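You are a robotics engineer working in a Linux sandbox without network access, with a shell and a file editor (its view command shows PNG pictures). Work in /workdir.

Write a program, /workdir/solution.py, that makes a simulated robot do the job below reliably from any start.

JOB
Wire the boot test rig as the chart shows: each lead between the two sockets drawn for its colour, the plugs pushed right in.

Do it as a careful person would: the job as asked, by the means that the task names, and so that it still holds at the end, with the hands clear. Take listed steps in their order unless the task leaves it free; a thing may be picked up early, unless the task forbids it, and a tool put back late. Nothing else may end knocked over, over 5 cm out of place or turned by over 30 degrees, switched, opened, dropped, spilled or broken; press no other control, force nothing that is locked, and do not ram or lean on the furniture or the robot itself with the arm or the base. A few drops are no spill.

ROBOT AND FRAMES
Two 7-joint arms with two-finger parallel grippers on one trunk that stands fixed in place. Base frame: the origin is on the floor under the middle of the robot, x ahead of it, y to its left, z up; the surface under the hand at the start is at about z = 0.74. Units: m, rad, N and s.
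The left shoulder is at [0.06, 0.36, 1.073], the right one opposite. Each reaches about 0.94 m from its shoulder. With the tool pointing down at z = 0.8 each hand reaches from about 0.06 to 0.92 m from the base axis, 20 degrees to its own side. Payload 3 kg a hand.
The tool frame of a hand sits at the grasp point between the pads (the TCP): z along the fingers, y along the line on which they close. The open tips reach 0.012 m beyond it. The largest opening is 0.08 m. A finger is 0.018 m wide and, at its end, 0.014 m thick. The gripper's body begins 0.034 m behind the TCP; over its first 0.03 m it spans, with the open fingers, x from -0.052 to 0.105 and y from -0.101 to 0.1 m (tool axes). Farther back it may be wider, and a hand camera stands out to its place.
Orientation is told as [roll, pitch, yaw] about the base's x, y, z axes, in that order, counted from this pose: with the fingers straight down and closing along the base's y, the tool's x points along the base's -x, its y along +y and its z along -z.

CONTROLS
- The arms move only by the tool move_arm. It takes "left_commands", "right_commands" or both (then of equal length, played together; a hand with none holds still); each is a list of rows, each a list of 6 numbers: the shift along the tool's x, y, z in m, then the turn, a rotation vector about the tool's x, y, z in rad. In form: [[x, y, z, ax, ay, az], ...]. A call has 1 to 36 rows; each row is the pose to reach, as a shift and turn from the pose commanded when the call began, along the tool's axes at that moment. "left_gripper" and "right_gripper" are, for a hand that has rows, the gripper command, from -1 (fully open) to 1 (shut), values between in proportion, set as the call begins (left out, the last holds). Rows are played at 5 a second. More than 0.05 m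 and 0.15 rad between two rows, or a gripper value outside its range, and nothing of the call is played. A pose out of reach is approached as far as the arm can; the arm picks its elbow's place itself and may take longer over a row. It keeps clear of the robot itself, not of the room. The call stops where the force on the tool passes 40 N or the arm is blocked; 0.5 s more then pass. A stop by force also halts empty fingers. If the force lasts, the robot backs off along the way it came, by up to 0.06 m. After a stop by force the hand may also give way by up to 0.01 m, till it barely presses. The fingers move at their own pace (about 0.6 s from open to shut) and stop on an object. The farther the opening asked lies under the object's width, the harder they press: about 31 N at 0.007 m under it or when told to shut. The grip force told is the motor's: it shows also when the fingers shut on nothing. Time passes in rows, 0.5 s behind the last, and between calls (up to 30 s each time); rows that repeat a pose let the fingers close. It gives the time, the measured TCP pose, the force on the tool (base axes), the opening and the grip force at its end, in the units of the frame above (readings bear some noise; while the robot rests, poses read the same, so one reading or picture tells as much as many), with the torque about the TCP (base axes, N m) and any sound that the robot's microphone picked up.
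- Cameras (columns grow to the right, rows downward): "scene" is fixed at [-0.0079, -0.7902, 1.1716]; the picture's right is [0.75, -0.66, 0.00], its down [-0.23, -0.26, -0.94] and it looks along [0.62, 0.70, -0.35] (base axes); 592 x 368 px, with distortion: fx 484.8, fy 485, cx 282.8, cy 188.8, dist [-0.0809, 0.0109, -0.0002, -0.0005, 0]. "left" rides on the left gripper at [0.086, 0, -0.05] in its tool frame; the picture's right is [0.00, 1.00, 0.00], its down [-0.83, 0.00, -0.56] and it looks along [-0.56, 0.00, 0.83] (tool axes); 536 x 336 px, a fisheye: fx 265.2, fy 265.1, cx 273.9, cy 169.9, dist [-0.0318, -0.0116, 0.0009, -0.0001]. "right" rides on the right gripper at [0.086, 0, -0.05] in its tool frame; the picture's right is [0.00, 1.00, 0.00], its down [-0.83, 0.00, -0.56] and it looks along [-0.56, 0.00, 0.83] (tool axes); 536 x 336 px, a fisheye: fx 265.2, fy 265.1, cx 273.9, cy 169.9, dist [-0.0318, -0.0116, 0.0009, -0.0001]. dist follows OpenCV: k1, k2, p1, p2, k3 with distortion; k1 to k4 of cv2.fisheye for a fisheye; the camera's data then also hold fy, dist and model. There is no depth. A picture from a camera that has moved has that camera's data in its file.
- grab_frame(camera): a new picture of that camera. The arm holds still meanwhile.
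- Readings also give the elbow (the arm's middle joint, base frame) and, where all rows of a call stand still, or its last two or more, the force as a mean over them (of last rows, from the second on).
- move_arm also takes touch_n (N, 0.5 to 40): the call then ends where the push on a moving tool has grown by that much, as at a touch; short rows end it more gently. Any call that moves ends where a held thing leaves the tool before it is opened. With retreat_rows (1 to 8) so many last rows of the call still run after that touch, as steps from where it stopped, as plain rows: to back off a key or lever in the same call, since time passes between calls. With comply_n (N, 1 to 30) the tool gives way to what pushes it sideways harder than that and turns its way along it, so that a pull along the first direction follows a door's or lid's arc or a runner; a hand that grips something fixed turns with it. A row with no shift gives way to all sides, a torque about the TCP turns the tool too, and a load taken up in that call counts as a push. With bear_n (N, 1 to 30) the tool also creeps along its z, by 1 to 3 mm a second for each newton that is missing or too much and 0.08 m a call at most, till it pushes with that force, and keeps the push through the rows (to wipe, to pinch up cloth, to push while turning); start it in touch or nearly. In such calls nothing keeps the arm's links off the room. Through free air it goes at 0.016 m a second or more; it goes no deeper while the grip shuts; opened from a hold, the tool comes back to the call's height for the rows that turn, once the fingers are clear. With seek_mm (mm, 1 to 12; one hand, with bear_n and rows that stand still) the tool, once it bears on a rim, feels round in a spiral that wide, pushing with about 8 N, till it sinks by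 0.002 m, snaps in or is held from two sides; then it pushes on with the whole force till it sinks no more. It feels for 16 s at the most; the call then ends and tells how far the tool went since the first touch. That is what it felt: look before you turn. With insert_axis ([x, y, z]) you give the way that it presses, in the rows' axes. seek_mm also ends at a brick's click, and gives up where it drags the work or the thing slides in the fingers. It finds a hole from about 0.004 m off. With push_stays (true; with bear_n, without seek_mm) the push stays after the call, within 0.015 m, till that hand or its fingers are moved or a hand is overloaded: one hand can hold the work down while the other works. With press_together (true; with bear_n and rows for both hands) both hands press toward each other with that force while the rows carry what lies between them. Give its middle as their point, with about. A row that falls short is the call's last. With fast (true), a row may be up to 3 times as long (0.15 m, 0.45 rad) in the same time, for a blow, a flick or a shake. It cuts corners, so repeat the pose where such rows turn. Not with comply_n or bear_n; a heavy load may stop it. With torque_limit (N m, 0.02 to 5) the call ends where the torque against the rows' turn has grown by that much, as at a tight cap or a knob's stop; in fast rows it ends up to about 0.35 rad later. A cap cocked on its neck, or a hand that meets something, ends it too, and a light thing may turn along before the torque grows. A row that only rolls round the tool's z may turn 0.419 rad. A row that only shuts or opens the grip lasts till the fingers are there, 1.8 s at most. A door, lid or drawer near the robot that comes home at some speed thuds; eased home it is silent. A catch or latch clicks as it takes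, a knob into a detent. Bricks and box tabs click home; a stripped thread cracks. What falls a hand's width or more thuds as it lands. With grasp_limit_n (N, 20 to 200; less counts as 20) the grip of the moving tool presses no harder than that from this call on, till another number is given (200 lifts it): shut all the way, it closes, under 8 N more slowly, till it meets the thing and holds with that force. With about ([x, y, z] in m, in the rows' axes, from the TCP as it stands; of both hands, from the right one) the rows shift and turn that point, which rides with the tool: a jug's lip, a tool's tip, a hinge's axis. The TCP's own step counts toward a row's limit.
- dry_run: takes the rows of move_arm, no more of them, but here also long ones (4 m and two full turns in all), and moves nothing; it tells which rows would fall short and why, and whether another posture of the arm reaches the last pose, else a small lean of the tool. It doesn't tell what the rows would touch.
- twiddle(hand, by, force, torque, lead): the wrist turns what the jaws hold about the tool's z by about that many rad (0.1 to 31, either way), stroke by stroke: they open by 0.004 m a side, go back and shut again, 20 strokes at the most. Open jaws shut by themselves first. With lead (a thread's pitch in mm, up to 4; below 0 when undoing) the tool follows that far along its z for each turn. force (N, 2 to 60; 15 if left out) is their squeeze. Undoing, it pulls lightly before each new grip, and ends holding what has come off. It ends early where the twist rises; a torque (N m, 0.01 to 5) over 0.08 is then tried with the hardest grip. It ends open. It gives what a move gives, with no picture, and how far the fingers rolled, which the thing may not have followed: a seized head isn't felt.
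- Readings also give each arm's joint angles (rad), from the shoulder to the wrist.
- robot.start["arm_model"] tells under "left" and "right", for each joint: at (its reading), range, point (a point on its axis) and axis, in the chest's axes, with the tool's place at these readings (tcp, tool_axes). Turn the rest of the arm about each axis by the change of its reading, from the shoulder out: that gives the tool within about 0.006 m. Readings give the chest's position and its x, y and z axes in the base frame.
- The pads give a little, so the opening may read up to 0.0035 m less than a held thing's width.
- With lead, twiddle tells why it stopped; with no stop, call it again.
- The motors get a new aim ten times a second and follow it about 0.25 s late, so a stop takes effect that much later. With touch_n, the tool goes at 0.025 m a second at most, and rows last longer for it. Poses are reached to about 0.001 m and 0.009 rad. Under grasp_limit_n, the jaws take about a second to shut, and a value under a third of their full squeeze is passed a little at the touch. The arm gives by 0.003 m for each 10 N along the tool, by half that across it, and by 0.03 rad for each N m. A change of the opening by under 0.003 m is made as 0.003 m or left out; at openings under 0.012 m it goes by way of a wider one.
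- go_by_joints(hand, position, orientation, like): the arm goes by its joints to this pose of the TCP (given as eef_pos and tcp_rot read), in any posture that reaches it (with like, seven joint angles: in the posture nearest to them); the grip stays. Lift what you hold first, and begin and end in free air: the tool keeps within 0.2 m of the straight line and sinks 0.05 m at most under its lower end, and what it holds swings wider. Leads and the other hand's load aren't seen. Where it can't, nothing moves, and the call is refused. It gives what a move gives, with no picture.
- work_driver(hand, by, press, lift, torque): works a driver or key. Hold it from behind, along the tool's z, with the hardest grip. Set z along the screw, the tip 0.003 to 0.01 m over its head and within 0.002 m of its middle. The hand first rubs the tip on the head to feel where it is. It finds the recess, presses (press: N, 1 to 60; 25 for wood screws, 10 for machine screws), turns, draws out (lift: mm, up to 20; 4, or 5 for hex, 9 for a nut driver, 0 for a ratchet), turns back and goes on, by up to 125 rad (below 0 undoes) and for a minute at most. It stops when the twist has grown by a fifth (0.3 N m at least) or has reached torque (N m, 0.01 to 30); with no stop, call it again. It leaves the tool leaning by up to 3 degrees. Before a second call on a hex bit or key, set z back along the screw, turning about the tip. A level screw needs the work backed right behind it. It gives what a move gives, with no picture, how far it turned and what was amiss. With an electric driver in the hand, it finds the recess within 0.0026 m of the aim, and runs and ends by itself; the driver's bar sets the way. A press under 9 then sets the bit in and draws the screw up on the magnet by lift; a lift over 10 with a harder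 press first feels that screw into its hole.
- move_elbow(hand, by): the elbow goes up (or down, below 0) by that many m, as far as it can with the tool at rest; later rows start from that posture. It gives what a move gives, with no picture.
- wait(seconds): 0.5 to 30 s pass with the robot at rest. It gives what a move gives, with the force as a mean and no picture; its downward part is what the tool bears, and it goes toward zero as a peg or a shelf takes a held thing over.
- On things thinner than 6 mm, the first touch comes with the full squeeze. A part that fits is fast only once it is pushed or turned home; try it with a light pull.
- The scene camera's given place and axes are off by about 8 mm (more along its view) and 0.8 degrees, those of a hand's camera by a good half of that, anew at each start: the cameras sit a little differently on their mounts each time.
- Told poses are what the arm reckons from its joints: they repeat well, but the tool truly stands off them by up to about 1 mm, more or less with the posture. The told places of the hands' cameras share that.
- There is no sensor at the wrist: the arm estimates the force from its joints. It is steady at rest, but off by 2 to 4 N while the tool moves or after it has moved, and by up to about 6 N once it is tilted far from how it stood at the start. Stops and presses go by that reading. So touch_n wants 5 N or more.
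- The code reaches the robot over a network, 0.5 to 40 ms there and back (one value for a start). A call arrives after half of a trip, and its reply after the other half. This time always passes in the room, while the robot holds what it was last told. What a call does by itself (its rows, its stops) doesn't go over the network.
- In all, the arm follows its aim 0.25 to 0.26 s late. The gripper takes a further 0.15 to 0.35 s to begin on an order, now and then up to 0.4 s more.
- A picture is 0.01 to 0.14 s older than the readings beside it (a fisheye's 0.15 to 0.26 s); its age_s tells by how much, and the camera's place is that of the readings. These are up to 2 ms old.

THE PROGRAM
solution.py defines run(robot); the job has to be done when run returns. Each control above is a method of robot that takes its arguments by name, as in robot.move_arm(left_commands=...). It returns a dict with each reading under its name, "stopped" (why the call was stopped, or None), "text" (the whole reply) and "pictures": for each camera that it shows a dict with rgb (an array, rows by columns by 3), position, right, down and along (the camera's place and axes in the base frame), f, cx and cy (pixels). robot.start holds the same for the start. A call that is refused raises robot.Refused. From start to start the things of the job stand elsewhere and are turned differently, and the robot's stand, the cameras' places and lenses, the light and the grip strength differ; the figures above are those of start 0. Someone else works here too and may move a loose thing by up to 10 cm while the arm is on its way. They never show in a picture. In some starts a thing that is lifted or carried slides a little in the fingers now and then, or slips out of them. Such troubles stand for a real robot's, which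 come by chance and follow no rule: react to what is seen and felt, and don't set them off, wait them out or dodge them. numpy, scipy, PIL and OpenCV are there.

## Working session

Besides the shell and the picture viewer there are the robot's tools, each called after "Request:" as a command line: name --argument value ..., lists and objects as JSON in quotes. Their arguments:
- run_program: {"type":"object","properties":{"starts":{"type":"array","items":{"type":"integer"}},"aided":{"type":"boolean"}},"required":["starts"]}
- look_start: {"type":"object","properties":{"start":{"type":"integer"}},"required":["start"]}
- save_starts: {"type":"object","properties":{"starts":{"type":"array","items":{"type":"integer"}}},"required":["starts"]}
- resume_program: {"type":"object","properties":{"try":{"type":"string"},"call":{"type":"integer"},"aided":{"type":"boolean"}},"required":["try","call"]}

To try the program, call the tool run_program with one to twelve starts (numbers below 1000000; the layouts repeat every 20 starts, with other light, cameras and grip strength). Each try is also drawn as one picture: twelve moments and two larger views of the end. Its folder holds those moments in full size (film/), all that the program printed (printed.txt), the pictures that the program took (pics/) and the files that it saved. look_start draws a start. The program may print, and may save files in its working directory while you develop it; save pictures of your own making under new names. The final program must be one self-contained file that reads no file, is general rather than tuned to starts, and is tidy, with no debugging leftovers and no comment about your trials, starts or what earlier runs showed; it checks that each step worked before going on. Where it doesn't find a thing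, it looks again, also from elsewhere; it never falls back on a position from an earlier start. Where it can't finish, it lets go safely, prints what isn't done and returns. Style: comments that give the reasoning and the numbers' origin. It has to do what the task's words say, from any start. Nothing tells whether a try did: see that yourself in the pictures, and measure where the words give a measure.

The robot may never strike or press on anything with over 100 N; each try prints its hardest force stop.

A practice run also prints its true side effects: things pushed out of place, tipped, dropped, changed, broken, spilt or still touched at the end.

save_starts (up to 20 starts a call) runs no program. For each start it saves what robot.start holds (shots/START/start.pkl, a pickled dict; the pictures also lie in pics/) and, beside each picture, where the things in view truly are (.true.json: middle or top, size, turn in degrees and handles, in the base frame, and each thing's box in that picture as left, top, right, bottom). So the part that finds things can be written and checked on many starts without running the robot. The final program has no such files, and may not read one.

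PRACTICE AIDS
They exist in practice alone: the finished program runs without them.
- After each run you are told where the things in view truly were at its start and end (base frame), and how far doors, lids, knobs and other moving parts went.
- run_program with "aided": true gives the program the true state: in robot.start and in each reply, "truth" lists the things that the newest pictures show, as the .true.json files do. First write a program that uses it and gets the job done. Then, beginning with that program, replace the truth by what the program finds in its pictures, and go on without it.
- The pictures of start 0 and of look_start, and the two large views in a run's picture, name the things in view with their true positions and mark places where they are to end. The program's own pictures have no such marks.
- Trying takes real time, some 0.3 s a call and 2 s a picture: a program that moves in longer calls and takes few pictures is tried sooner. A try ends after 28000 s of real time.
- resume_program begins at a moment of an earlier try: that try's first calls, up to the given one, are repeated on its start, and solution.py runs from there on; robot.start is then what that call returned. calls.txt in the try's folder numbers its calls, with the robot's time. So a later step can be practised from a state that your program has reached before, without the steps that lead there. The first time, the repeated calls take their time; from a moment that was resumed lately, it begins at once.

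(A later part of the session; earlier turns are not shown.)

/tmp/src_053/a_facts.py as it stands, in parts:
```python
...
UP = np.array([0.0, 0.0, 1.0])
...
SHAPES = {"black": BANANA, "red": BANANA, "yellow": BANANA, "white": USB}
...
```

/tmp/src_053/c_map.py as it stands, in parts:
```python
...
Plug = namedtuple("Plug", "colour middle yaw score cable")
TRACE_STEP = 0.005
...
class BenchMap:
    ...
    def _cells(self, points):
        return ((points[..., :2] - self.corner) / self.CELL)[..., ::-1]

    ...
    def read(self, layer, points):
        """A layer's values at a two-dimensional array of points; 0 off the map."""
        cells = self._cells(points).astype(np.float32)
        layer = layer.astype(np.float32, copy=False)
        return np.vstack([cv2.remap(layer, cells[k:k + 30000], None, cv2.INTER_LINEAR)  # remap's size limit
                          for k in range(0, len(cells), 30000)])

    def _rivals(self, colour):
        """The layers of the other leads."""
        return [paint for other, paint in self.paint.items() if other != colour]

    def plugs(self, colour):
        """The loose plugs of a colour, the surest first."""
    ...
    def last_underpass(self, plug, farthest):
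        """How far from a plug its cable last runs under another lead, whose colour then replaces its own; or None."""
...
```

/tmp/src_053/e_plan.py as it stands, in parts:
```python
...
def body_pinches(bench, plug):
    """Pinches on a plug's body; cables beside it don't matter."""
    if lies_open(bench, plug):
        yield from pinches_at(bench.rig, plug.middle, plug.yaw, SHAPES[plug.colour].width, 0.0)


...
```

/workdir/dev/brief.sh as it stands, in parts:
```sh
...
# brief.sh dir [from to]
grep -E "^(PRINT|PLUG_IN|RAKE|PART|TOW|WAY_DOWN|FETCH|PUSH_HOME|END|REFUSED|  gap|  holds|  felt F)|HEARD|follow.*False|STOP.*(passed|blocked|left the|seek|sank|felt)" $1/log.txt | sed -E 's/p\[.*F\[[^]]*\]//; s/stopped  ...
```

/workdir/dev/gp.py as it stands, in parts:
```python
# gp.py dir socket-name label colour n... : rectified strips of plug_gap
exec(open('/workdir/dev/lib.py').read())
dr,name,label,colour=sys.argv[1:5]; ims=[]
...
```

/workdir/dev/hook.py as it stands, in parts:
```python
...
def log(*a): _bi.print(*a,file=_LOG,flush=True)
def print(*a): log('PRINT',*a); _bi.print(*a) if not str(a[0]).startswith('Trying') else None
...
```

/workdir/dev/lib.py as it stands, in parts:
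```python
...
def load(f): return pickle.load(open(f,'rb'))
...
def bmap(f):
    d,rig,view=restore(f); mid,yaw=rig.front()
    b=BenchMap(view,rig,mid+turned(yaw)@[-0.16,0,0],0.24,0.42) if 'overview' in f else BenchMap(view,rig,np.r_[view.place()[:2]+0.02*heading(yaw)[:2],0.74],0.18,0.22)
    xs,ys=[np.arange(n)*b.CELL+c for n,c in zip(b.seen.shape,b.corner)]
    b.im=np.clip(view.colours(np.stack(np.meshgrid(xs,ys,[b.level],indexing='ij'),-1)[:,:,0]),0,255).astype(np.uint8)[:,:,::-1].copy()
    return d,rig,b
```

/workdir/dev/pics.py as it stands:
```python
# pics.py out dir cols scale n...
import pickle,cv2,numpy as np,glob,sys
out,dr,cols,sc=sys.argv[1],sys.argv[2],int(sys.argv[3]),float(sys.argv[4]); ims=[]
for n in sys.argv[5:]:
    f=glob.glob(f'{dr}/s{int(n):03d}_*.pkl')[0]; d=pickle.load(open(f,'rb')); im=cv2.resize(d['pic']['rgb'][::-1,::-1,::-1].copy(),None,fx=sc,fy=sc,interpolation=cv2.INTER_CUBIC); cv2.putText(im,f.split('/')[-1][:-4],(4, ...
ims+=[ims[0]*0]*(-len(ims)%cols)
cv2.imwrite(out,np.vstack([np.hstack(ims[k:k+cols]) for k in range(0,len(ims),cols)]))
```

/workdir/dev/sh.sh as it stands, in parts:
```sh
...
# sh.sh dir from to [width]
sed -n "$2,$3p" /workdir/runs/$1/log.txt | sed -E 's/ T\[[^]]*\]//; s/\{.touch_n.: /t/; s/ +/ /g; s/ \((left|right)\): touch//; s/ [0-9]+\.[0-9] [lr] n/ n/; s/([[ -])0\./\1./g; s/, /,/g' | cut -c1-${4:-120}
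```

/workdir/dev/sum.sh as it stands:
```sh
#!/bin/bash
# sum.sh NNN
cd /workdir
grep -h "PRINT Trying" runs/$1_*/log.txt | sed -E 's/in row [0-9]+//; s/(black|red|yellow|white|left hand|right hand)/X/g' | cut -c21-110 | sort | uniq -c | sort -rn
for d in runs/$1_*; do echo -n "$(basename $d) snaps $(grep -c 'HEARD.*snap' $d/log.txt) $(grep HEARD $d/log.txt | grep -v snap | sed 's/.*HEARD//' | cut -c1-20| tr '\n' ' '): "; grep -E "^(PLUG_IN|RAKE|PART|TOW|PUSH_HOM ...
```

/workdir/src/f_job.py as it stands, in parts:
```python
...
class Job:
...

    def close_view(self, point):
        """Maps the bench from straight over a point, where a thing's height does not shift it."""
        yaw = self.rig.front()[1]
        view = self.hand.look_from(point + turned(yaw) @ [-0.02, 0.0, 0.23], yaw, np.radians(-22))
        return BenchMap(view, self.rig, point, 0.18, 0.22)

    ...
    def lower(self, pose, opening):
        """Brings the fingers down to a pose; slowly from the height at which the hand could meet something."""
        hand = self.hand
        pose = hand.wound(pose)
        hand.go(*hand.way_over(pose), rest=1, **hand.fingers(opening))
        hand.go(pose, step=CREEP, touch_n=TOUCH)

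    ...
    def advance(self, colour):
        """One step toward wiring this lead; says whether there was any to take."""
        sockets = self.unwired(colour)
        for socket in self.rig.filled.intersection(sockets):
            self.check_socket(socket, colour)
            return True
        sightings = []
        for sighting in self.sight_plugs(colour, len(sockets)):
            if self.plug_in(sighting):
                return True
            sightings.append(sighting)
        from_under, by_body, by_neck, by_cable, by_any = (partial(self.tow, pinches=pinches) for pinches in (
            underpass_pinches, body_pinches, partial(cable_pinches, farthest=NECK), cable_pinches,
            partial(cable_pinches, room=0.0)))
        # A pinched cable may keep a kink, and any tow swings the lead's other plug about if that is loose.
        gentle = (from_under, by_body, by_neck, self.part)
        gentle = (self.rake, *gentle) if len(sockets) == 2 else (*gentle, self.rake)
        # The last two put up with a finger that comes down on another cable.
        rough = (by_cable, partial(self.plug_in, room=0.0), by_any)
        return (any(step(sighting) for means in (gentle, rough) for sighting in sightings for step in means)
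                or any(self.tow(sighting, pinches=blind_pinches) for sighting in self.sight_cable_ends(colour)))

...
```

View /tmp/a.png

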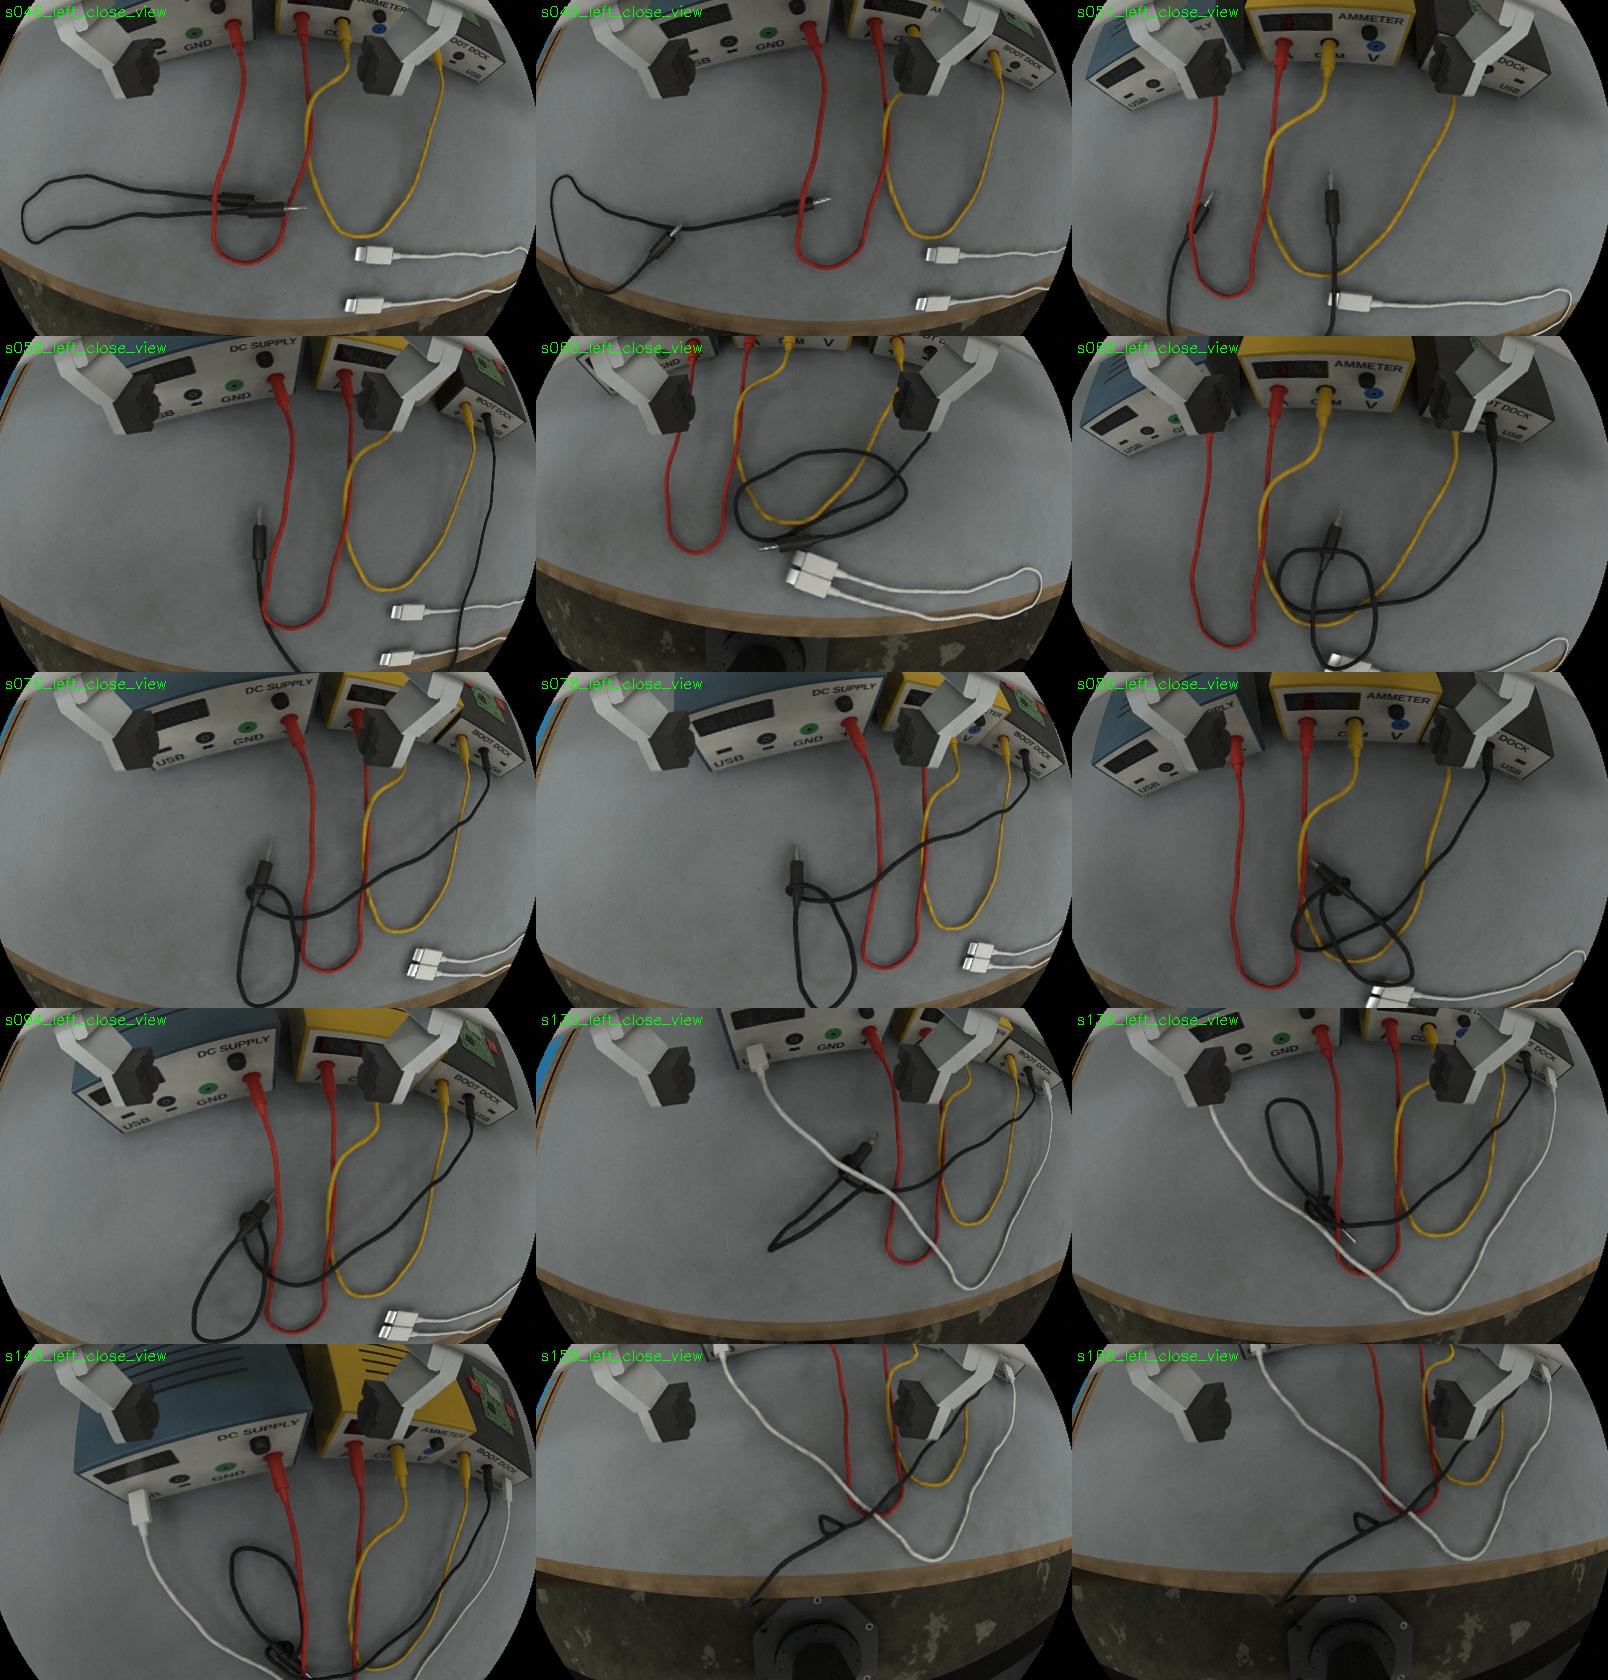

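```bash
cd /workdir; cat > /tmp/t.py <<'E'
exec(open('/workdir/dev/lib.py').read())
import re
rows=[]
for dr in sorted(glob.glob('runs/0[345]*_start*')):
    if not os.path.exists(dr+'/log.txt'): continue
    L=open(dr+'/log.txt').read().split('\n'); ev=[]; closes=[]
    for l in L:
        if 'PIC' in l and 'overview' in l: closes=[]
        if 'PIC' in l and 'close_view' in l: closes.append(l.split()[2])
        m=re.match(r'(TOW|PLUG_IN|RAKE|PART) <(\w+) \[(.*?), (.*?)\] (-?\d+) s([\d.]+)',l)
        if m:
            k=m[1][0].lower() if m[1]!='TOW' else ('u' if 'underpass' in l else 'b' if 'body' in l else 'n' if 'farthest' in l else 'h' if 'blind' in l else 'a' if 'room' in l else 'c')
            if m[1]=='PLUG_IN': k='I'
            ev.append([k,m[2],np.array([float(m[3]),float(m[4])]),int(m[5]),list(closes)])
        if l.startswith('PRINT Trying') and ev: ev[-1][0]+='*'
    for i,e in enumerate(ev):
        if e[0][0]=='u':
            nxt=[]
            for f in ev[i:]:
                if f[1]!=e[1]: continue
                nxt.append(f[0])
                if f[0]=='I': break
            info='?'
            for c in e[4][::-1]:
                try: d,rig,b=bmap(f'{dr}/{c}.pkl')
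                except Exception as x: continue
                ps=[p for p in b.plugs(e[1]) if np.linalg.norm(p.middle[:2]-e[2])<0.01 and np.linalg.norm(p.middle[:2]-b.corner-[0.18,0.22])<0.04]
                if ps:
                    p=ps[0]; u=b.last_underpass(p,0.12); info=f"{c[1:4]} bp{len(list(body_pinches(b,p)))} u{u and round(u,3)}"; break
            print(dr[5:].replace('_start',' '),e[1][0],e[2],e[3],info,' '.join(nxt))
E
python /tmp/t.py
```

```text
032 24 w [ 0.406 -0.061] 86 060 bp4 u0.017 u I
032 24 y [0.388 0.037] -87 067 bp4 u0.11 u I
032 27 y [ 0.526 -0.008] -120 031 bp4 u0.081 u a* a* h* u* b* a b b* I* I
032 27 y [ 0.574 -0.01 ] -151 122 bp3 u0.026 u* b* a b b* I* I
032 28 y [0.414 0.13 ] -3 054 bp0 u0.016 u b I
032 29 y [ 0.442 -0.018] -110 053 bp4 u0.025 u I
032 30 b [ 0.439 -0.102] -48 043 bp4 u0.029 u I
032 32 y [0.503 0.002] -62 051 bp4 u0.036 u I
032 32 y [0.547 0.015] 39 059 bp4 u0.085 u I
032 34 y [0.535 0.008] -53 054 bp0 u0.062 u b I
032 36 y [0.54 0.  ] 56 059 bp4 u0.091 u* b I
034 29 y [0.562 0.048] 25 019 bp2 u0.119 u b I*
035 42 w [ 0.485 -0.253] -4 045 bp0 u0.029 u* a I
035 45 w [ 0.593 -0.132] -14 058 bp3 u0.035 u* I
035 46 y [0.469 0.072] -37 032 bp4 u0.068 u b I
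035 49 y [ 0.448 -0.029] -106 052 bp4 u0.099 u I
035 57 y [0.438 0.031] 1 074 bp0 uNone u b I
039 1004 y [ 0.497 -0.039] -62 075 bp0 u0.074 u I
039 1005 r [ 0.587 -0.111] 91 035 bp3 u0.027 u I
039 1007 w [ 0.54 -0.16] 29 063 bp0 u0.036 u b* I
039 1009 y [ 0.505 -0.029] -100 054 bp0 u0.097 u n I
039 1010 b [ 0.431 -0.05 ] -74 047 bp4 u0.084 u n I
039 1013 y [ 0.506 -0.026] 44 096 bp0 u0.054 u I
039 1017 y [0.383 0.04 ] -102 034 bp4 u0.027 u I
039 1017 b [ 0.458 -0.061] -64 058 bp3 u0.086 u I
039 1017 w [ 0.361 -0.148] 61 073 bp0 u0.021 u I
039 1017 w [ 0.394 -0.145] 52 082 bp4 u0.027 u I
039 1019 y [ 0.582 -0.023] 26 058 bp3 u0.047 u b* n b I
039 2009 y [ 0.494 -0.031] -71 054 bp4 u0.029 u I
039 2009 y [ 0.515 -0.045] 65 062 bp4 u0.022 u* u I
039 2009 y [ 0.511 -0.047] 71 064 bp4 u0.017 u I
039 2010 b [ 0.442 -0.119] -61 046 bp4 u0.033 u I
039 2010 b [ 0.422 -0.092] 53 054 bp4 u0.065 u n I
039 3010 b [ 0.394 -0.107] -118 041 bp4 u0.025 u I
039 3010 b [ 0.476 -0.086] 3 050 bp0 u0.068 u I
039 3010 w [ 0.377 -0.148] 66 072 bp4 u0.02 u b I
040 5002 w [ 0.488 -0.243] 9 046 bp3 u0.029 u I
040 5006 y [0.471 0.063] -35 042 bp4 u0.068 u b I
040 5006 b [0.533 0.021] -58 057 bp0 u0.02 u u I
040 5006 b [ 0.528 -0.105] -67 059 bp0 u0.119 u I
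040 5008 y [0.413 0.129] 38 053 bp4 u0.017 u* u b I
040 5008 y [0.41  0.133] 54 055 bp4 u0.017 u b I
040 5014 y [0.548 0.063] -4 038 bp0 u0.071 u I
040 5016 y [ 0.512 -0.044] 71 062 bp4 u0.087 u I
043 6001 y [0.551 0.077] -4 069 bp0 u0.029 u I
043 6002 w [ 0.462 -0.229] 87 049 bp4 u0.028 u I* I* b n* n b I
043 6005 r [ 0.588 -0.108] 91 035 bp3 u0.03 u I
043 6006 y [0.463 0.053] -49 040 bp4 u0.069 u I
043 6007 y [ 0.596 -0.179] 4 ? u I
043 6009 y [ 0.503 -0.144] -25 055 bp4 u0.044 u I
043 6010 b [ 0.453 -0.041] -76 060 bp0 u0.027 u u I
043 6010 b [0.447 0.06 ] 6 066 bp3 u0.035 u I
043 6019 y [ 0.534 -0.027] -58 048 bp0 u0.023 u I
043 6019 y [ 0.554 -0.023] 37 056 bp4 u0.025 u b I
043 7010 b [ 0.474 -0.113] -15 059 bp0 u0.07 u I
043 7010 w [ 0.396 -0.15 ] 52 073 bp4 u0.019 u I* b I
046 8004 r [ 0.421 -0.052] 138 038 bp0 u0.119 u p I
046 8005 r [ 0.579 -0.115] 107 049 bp4 u0.027 u I
046 8005 y [0.534 0.122] 47 143 bp3 u0.067 u I
046 8006 y [0.472 0.074] -36 040 bp0 u0.065 u b I
046 8007 b [ 0.656 -0.02 ] -25 053 bp0 u0.052 u h* I
046 8009 y [ 0.476 -0.031] -92 062 bp0 u0.065 u I
046 8010 y [ 0.518 -0.077] -52 037 bp0 u0.054 u p n n I
046 8010 w [ 0.383 -0.148] 70 075 bp4 u0.016 u I
046 8012 r [ 0.566 -0.022] 72 030 bp3 u0.022 u I
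046 8012 y [0.513 0.023] -82 058 bp0 u0.022 u I
046 8012 y [0.51  0.007] 50 066 bp4 u0.019 u I
046 8013 y [ 0.449 -0.064] -115 081 bp4 u0.028 u I
046 8013 y [ 0.543 -0.079] 24 091 bp3 u0.104 u n b I* b I* b h h h h h
053 9002 w [ 0.497 -0.253] -12 055 bp3 u0.027 u u I
053 9002 w [ 0.498 -0.154] 31 057 bp3 u0.018 u I
053 9004 r [ 0.42  -0.053] 138 037 bp0 u0.109 u b I
053 9004 y [ 0.388 -0.017] -88 085 bp4 u0.07 u I
053 9005 r [ 0.592 -0.11 ] 91 036 bp3 u0.028 u I
053 9006 y [0.463 0.068] -44 033 bp4 u0.069 u I
053 9007 y [0.521 0.009] -140 032 bp4 u0.078 u a* b h*
053 9007 w [ 0.553 -0.142] 74 074 bp4 u0.057 u I
053 9010 y [ 0.431 -0.065] -123 039 bp4 u0.119 u* I
053 9010 b [ 0.422 -0.046] -89 046 bp4 u0.045 u b I
053 9010 b [ 0.449 -0.003] -1 058 bp3 u0.065 u n b b n a b u p h h* h* h*
053 9010 b [0.408 0.083] 108 130 bp4 u0.105 u p h h* h* h*
053 9013 y [ 0.505 -0.087] -104 105 bp4 u0.061 u r b I
053 9016 r [ 0.571 -0.154] -8 034 bp4 u0.109 u b b I
053 9018 y [ 0.467 -0.065] -11 073 bp3 u0.068 u b I
```

```bash
cd /workdir; python dev/pics.py /tmp/a.png runs/053_start9007 2 1.0 26 32; python dev/pics.py /tmp/b.png runs/032_start27 2 1.0 31 33; python - <<'E'
import cv2,numpy as np
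cv2.imwrite('/tmp/a.png',np.vstack([cv2.imread('/tmp/a.png'),cv2.imread('/tmp/b.png')]))
E
for r in 032 035 039 040 043 046; do dev/sum.sh $r | grep -E "start(27|47|1007|5007|6007|8007) "; done
```

```text
032_start27 snaps 8 : rk R R Y yu ya * ya * yh * bk B * bk bh bn bh ba * ba B B wb ~ W wn W yu * yb * ya ~ yb yb * Y! * Y 
035_start47 snaps 8 : rk R R Y yb Y ~ * Y B B ~ * B W wn W 
039_start1007 snaps 8 : rk R R Y yb Y ~ * Y B bb B W wu wb * W! 
043_start6007 snaps 8 : rk R R Y yb yu ~ Y B bb B W ~ * W W 
046_start8007 snaps 8 : rk R R Y yb Y bn B bu bh * B W W * wb W 
```

View /tmp/a.png

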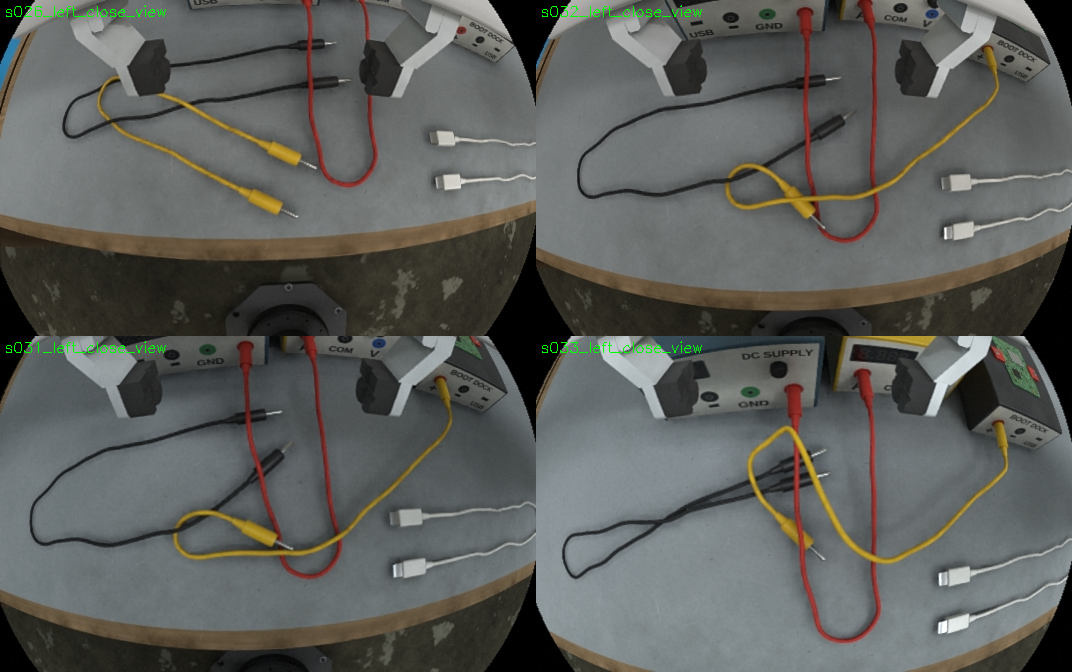

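```bash
cd /workdir; cat > /tmp/t.py <<'E'
exec(open('/workdir/dev/lib.py').read())
import re
cases=[]
for dr in sorted(glob.glob('runs/0[345]*_start*')):
    if not os.path.exists(dr+'/log.txt'): continue
    closes=[]
    for l in open(dr+'/log.txt').read().split('\n'):
        if 'PIC' in l and 'overview' in l: closes=[]
        if 'PIC' in l and 'close_view' in l: closes.append(l.split()[2])
        m=re.match(r'(TOW) <(\w+) \[(.*?), (.*?)\] (-?\d+) s([\d.]+)',l)
        if m and 'underpass' in l:
            at=np.array([float(m[3]),float(m[4])])
            for c in closes[::-1]:
                d,rig,b=bmap(f'{dr}/{c}.pkl')
                ps=[p for p in b.plugs(m[2]) if np.linalg.norm(p.middle[:2]-at)<0.01 and np.linalg.norm(p.middle[:2]-b.corner-[0.18,0.22])<0.04]
                if ps: cases.append((f'{dr}/{c}.pkl',tuple(ps[0]))); break
pickle.dump(cases,open('/tmp/under.pkl','wb')); print(len(cases))
E
python /tmp/t.py; cat > /tmp/t2.py <<'E'
exec(open('/workdir/dev/lib.py').read())
def new(self, plug, farthest):
    along = np.arange(SHAPES[plug.colour].length / 2, farthest, self.CELL)
    traced = np.arange(len(plug.cable)) * TRACE_STEP
    points = np.array([np.interp(along, traced, axis) for axis in plug.cable.T]).T
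    across = np.cross(UP, np.gradient(points, axis=0))
    lines = points + np.arange(-4, 5)[:, None, None] * across
    others = np.max([self.read(paint, points[None])[0] for paint in self._rivals(plug.colour)], axis=0)
    hidden = (others > 0.4) & (self.read(self.paint[plug.colour], lines).max(0) < 0.3)
    return along[hidden].max() if hidden.any() else None
ims=[]
for f,p in load('/tmp/under.pkl'):
    p=Plug(*p); d,rig,b=bmap(f); u0=b.last_underpass(p,0.12); u1=new(b,p,0.12)
    if u0 and (u1 is None or abs(u1-u0)>0.008):
        pt=p.cable[min(int(round(u0/TRACE_STEP)),len(p.cable)-1)]; c=np.rint(b._cells(pt)).astype(int)
        im=cv2.resize(cv2.getRectSubPix(b.im,(50,50),tuple(map(float,c))),None,fx=4,fy=4,interpolation=cv2.INTER_CUBIC)
        for q in p.cable: cv2.circle(im,tuple(np.rint((b._cells(q)-c+25)*4).astype(int).tolist()),1,(0,255,0),-1)
        im=im[::-1,::-1].copy(); cv2.putText(im,f.split('/')[1].replace('_start',' ')+' '+p.colour[0]+f' {u1 and round(u1,3)}',(2,12),0,0.45,(255,255,0),1); ims.append(im)
print(len(ims)); ims+=[ims[0]*0]*(-len(ims)%7)
cv2.imwrite('/tmp/a.png',np.vstack([np.hstack(ims[k:k+7]) for k in range(0,len(ims),7)]))
E
python /tmp/t2.py
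```

```text
83
0Traceback (most recent call last):
  File "/tmp/t2.py", line 19, in <module>
    print(len(ims)); ims+=[ims[0]*0]*(-len(ims)%7)
                           ~~~^^^
IndexError: list index out of range
```

View /tmp/a.png

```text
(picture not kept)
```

```bash
cd /workdir; cat > /tmp/t2.py <<'E'
exec(open('/workdir/dev/lib.py').read())
ims=[]
for f,p in load('/tmp/under.pkl'):
    if not any(k in f for k in ('032_start27/s031','9007/s032','9010/s058')): continue
    p=Plug(*p); d,rig,b=bmap(f); u0=b.last_underpass(p,0.12)
    pt=p.cable[min(int(round(u0/TRACE_STEP)),len(p.cable)-1)]; c=np.rint(b._cells(pt)).astype(int)
    for src in (b.im,(np.dstack([b.paint[p.colour]]*3)*255).astype(np.uint8)):
        im=cv2.resize(cv2.getRectSubPix(src,(60,60),tuple(map(float,c))),None,fx=4,fy=4,interpolation=cv2.INTER_CUBIC)
        for q in p.cable: cv2.circle(im,tuple(np.rint((b._cells(q)-c+30)*4).astype(int).tolist()),1,(0,255,0),-1)
        ims.append(im[::-1,::-1].copy())
cv2.imwrite('/tmp/a.png',np.hstack(ims))
E
python /tmp/t2.py
```

```text
(no output)
```

View /tmp/a.png

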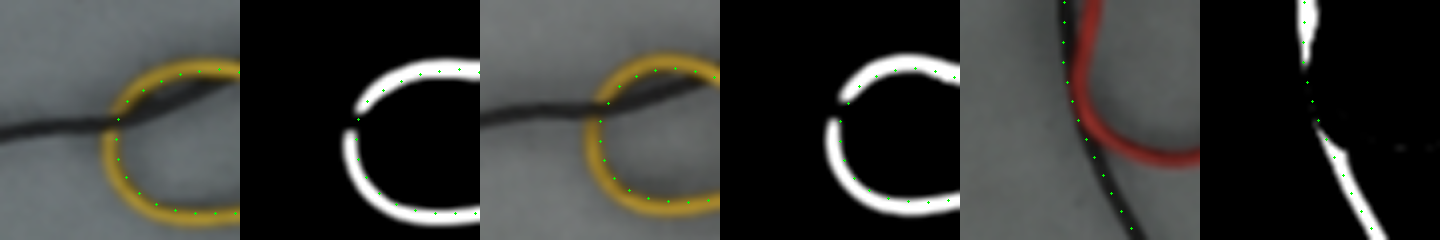

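```bash
cd /workdir; cat > /tmp/t.py <<'E'
exec(open('/workdir/dev/lib.py').read())
import re
for dr in sorted(glob.glob('runs/0[2345]*_start*')):
    if not os.path.exists(dr+'/log.txt'): continue
    L=open(dr+'/log.txt').read().split('\n'); ev=[]; closes=[]
    for l in L:
        if 'PIC' in l and 'overview' in l: closes=[]
        if 'PIC' in l and 'close_view' in l: closes.append(l.split()[2])
        m=re.match(r'(TOW|PLUG_IN|RAKE|PART) .*?<(\w+) \[(.*?), (.*?)\] (-?\d+) s([\d.]+)',l)
        if m:
            k=m[1][0].lower() if m[1]!='TOW' else ('u' if 'underpass' in l else 'b' if 'body' in l else 'n' if 'farthest' in l else 'h' if 'blind' in l else 'a' if 'room' in l else 'c')
            if m[1]=='PLUG_IN': k='I'
            ev.append([k,m[2],np.array([float(m[3]),float(m[4])]),int(m[5]),list(closes)])
        if l.startswith('PRINT Trying') and ev: ev[-1][0]+='*'
        if l.startswith('WAY_DOWN') and ev: ev[-1][0]+='~'
    for i,e in enumerate(ev):
        if e[0][0] in 'bI':
            nxt=[]
            for f in ev[i:]:
                if f[1]!=e[1]: continue
                nxt.append(f[0])
                if f[0]=='I': break
            for c in e[4][::-1]:
                try: d,rig,b=bmap(f'{dr}/{c}.pkl')
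                except Exception as x: continue
                ps=[p for p in b.plugs(e[1]) if np.linalg.norm(p.middle[:2]-e[2])<0.01 and np.linalg.norm(p.middle[:2]-b.corner-[0.18,0.22])<0.04]
                if ps:
                    p=ps[0]; u=b.last_underpass(p,0.12)
                    if u: print(e[0][0],round(u,3),dr[5:].replace('_start','/'),e[1][0],e[3],''.join(nxt),flush=True)
                    break
E
timeout 570 python /tmp/t.py > /tmp/o.txt; sort /tmp/o.txt | paste - - - | cut -c1-150
```

```text
I 0.014 043/6007 w 92 I~*I	I 0.016 053/9005 y -89 I*bI	I 0.022 040/5000 y 49 I~*a*aI
I 0.024 040/5015 w 16 I	I 0.025 028/4 w 27 I	I 0.026 043/6004 w 16 I
I 0.026 053/9005 y 12 I	I 0.028 046/8003 r 26 I	I 0.031 046/8005 y 64 I
I 0.032 028/3 r -9 I	I 0.035 035/53 y -123 I	I 0.035 043/7010 y -113 I
I 0.036 040/5003 r -11 I	I 0.037 035/43 r -19 I	I 0.039 028/10 y -114 I
I 0.039 039/2010 y -114 I	I 0.039 039/3010 y -114 I	I 0.039 043/6005 y 16 I
I 0.04 032/30 y -113 I	I 0.04 043/6010 w 80 I~*nI	I 0.041 039/1004 w 85 I
I 0.042 040/5002 y -103 I	I 0.043 032/32 r 9 I	I 0.043 035/50 w 76 I
I 0.044 053/9007 w 56 I	I 0.044 053/9009 w 13 I	I 0.047 032/32 r 40 I
I 0.052 032/35 w 80 I	I 0.052 046/8015 w 81 I	I 0.056 032/30 w 74 I
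I 0.056 039/1017 w -5 I	I 0.059 028/1 r -31 I	I 0.066 032/29 y -91 I
I 0.066 039/1013 y -114 I	I 0.07 046/8009 w 142 I~*I	I 0.072 043/6019 r -4 I
I 0.073 035/45 y 9 I*bI*I	I 0.073 046/8009 y 15 I	I 0.073 053/9001 r -40 I
I 0.074 046/8017 b -70 I	I 0.075 039/1010 b -91 I	I 0.075 043/6017 b -70 I
I 0.076 040/5011 r -33 I	I 0.077 032/27 y -11 I*I	I 0.078 053/9004 y -86 I
I 0.082 039/2009 r 59 I	I 0.083 028/4 y -87 I	I 0.087 035/49 r 59 I
I 0.087 039/1009 r 59 I	I 0.089 040/5001 b -27 I	I 0.09 043/6009 r 59 I
I 0.092 028/9 r 59 I	I 0.093 043/6004 y -87 I*I	I 0.093 053/9002 y -72 I
I 0.093 053/9009 y -105 I	I 0.094 046/8009 w 44 I	I 0.094 053/9006 b -8 I
I 0.098 028/17 b -62 I	I 0.099 035/50 b 35 I	I 0.099 035/57 r 107 I
I 0.099 040/5001 r -18 I	I 0.099 046/8012 r -1 I	I 0.1 043/6007 y 27 I
I 0.101 035/41 r -17 I	I 0.101 053/9018 w 21 I*I	I 0.102 043/6001 r -16 I
I 0.102 046/8009 r 58 I	I 0.103 035/42 y -78 I	I 0.103 043/6009 y -1 I
I 0.106 043/6017 r 109 I	I 0.106 046/8017 r 108 I	I 0.108 032/30 b 24 I
I 0.111 034/29 y -5 I*u~bI~*	I 0.112 039/1004 y -62 I	I 0.113 032/24 w 14 I
I 0.114 039/1007 w 3 I	I 0.114 039/3010 b 77 I*uI	I 0.115 028/1 b 2 I
I 0.115 028/13 r -18 I	I 0.115 040/5018 r -34 I	I 0.115 043/6005 r -11 I
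I 0.117 039/1007 y -9 I	I 0.118 028/0 r -14 I	I 0.118 028/9 y -111 I
I 0.118 039/1005 r -12 I	I 0.118 040/5000 r -17 I	I 0.118 053/9005 r -12 I
I 0.119 032/25 r 22 I	I 0.119 032/38 r -32 I	I 0.119 035/40 r -15 I
I 0.119 053/9010 y -117 I	I 0.119 053/9011 r -31 I	I 0.119 053/9018 r -34 I
b 0.02 040/5000 y 50 b*I~*a*aI	b 0.026 032/27 y -143 b*a~bb*I*I	b 0.029 053/9018 y 25 bubI
b 0.032 032/29 y -77 b~I	b 0.033 032/30 b -29 b~uI	b 0.035 039/2010 b -31 b~uI
b 0.037 032/30 b -13 b~b~b~I	b 0.037 038/777009 y 64 b~a~a~cbI*b	b 0.058 032/29 y -99 b~b~I
b 0.063 032/25 r -35 bI	b 0.069 032/27 y -121 bb*I*I	b 0.07 028/13 r 92 bcI
b 0.075 032/27 y -5 b*I*I	b 0.075 039/1013 r 92 bbnI	b 0.081 035/59 y -46 bI
b 0.082 035/46 b -17 bI	b 0.088 028/10 b 160 b~b~~	b 0.088 046/8013 r 92 bI
b 0.096 046/8010 b -27 bI	b 0.1 032/30 b 13 b~b~I	b 0.1 040/5002 y -5 b~bI
b 0.101 035/53 r 93 bnI	b 0.102 040/5002 y -19 b~a*I	b 0.103 032/30 b 25 b~I
b 0.11 028/9 y -5 bubI	b 0.113 039/1007 w 5 b*I	b 0.119 032/31 r -35 bI
b 0.119 043/7010 b 85 b*uI		
```

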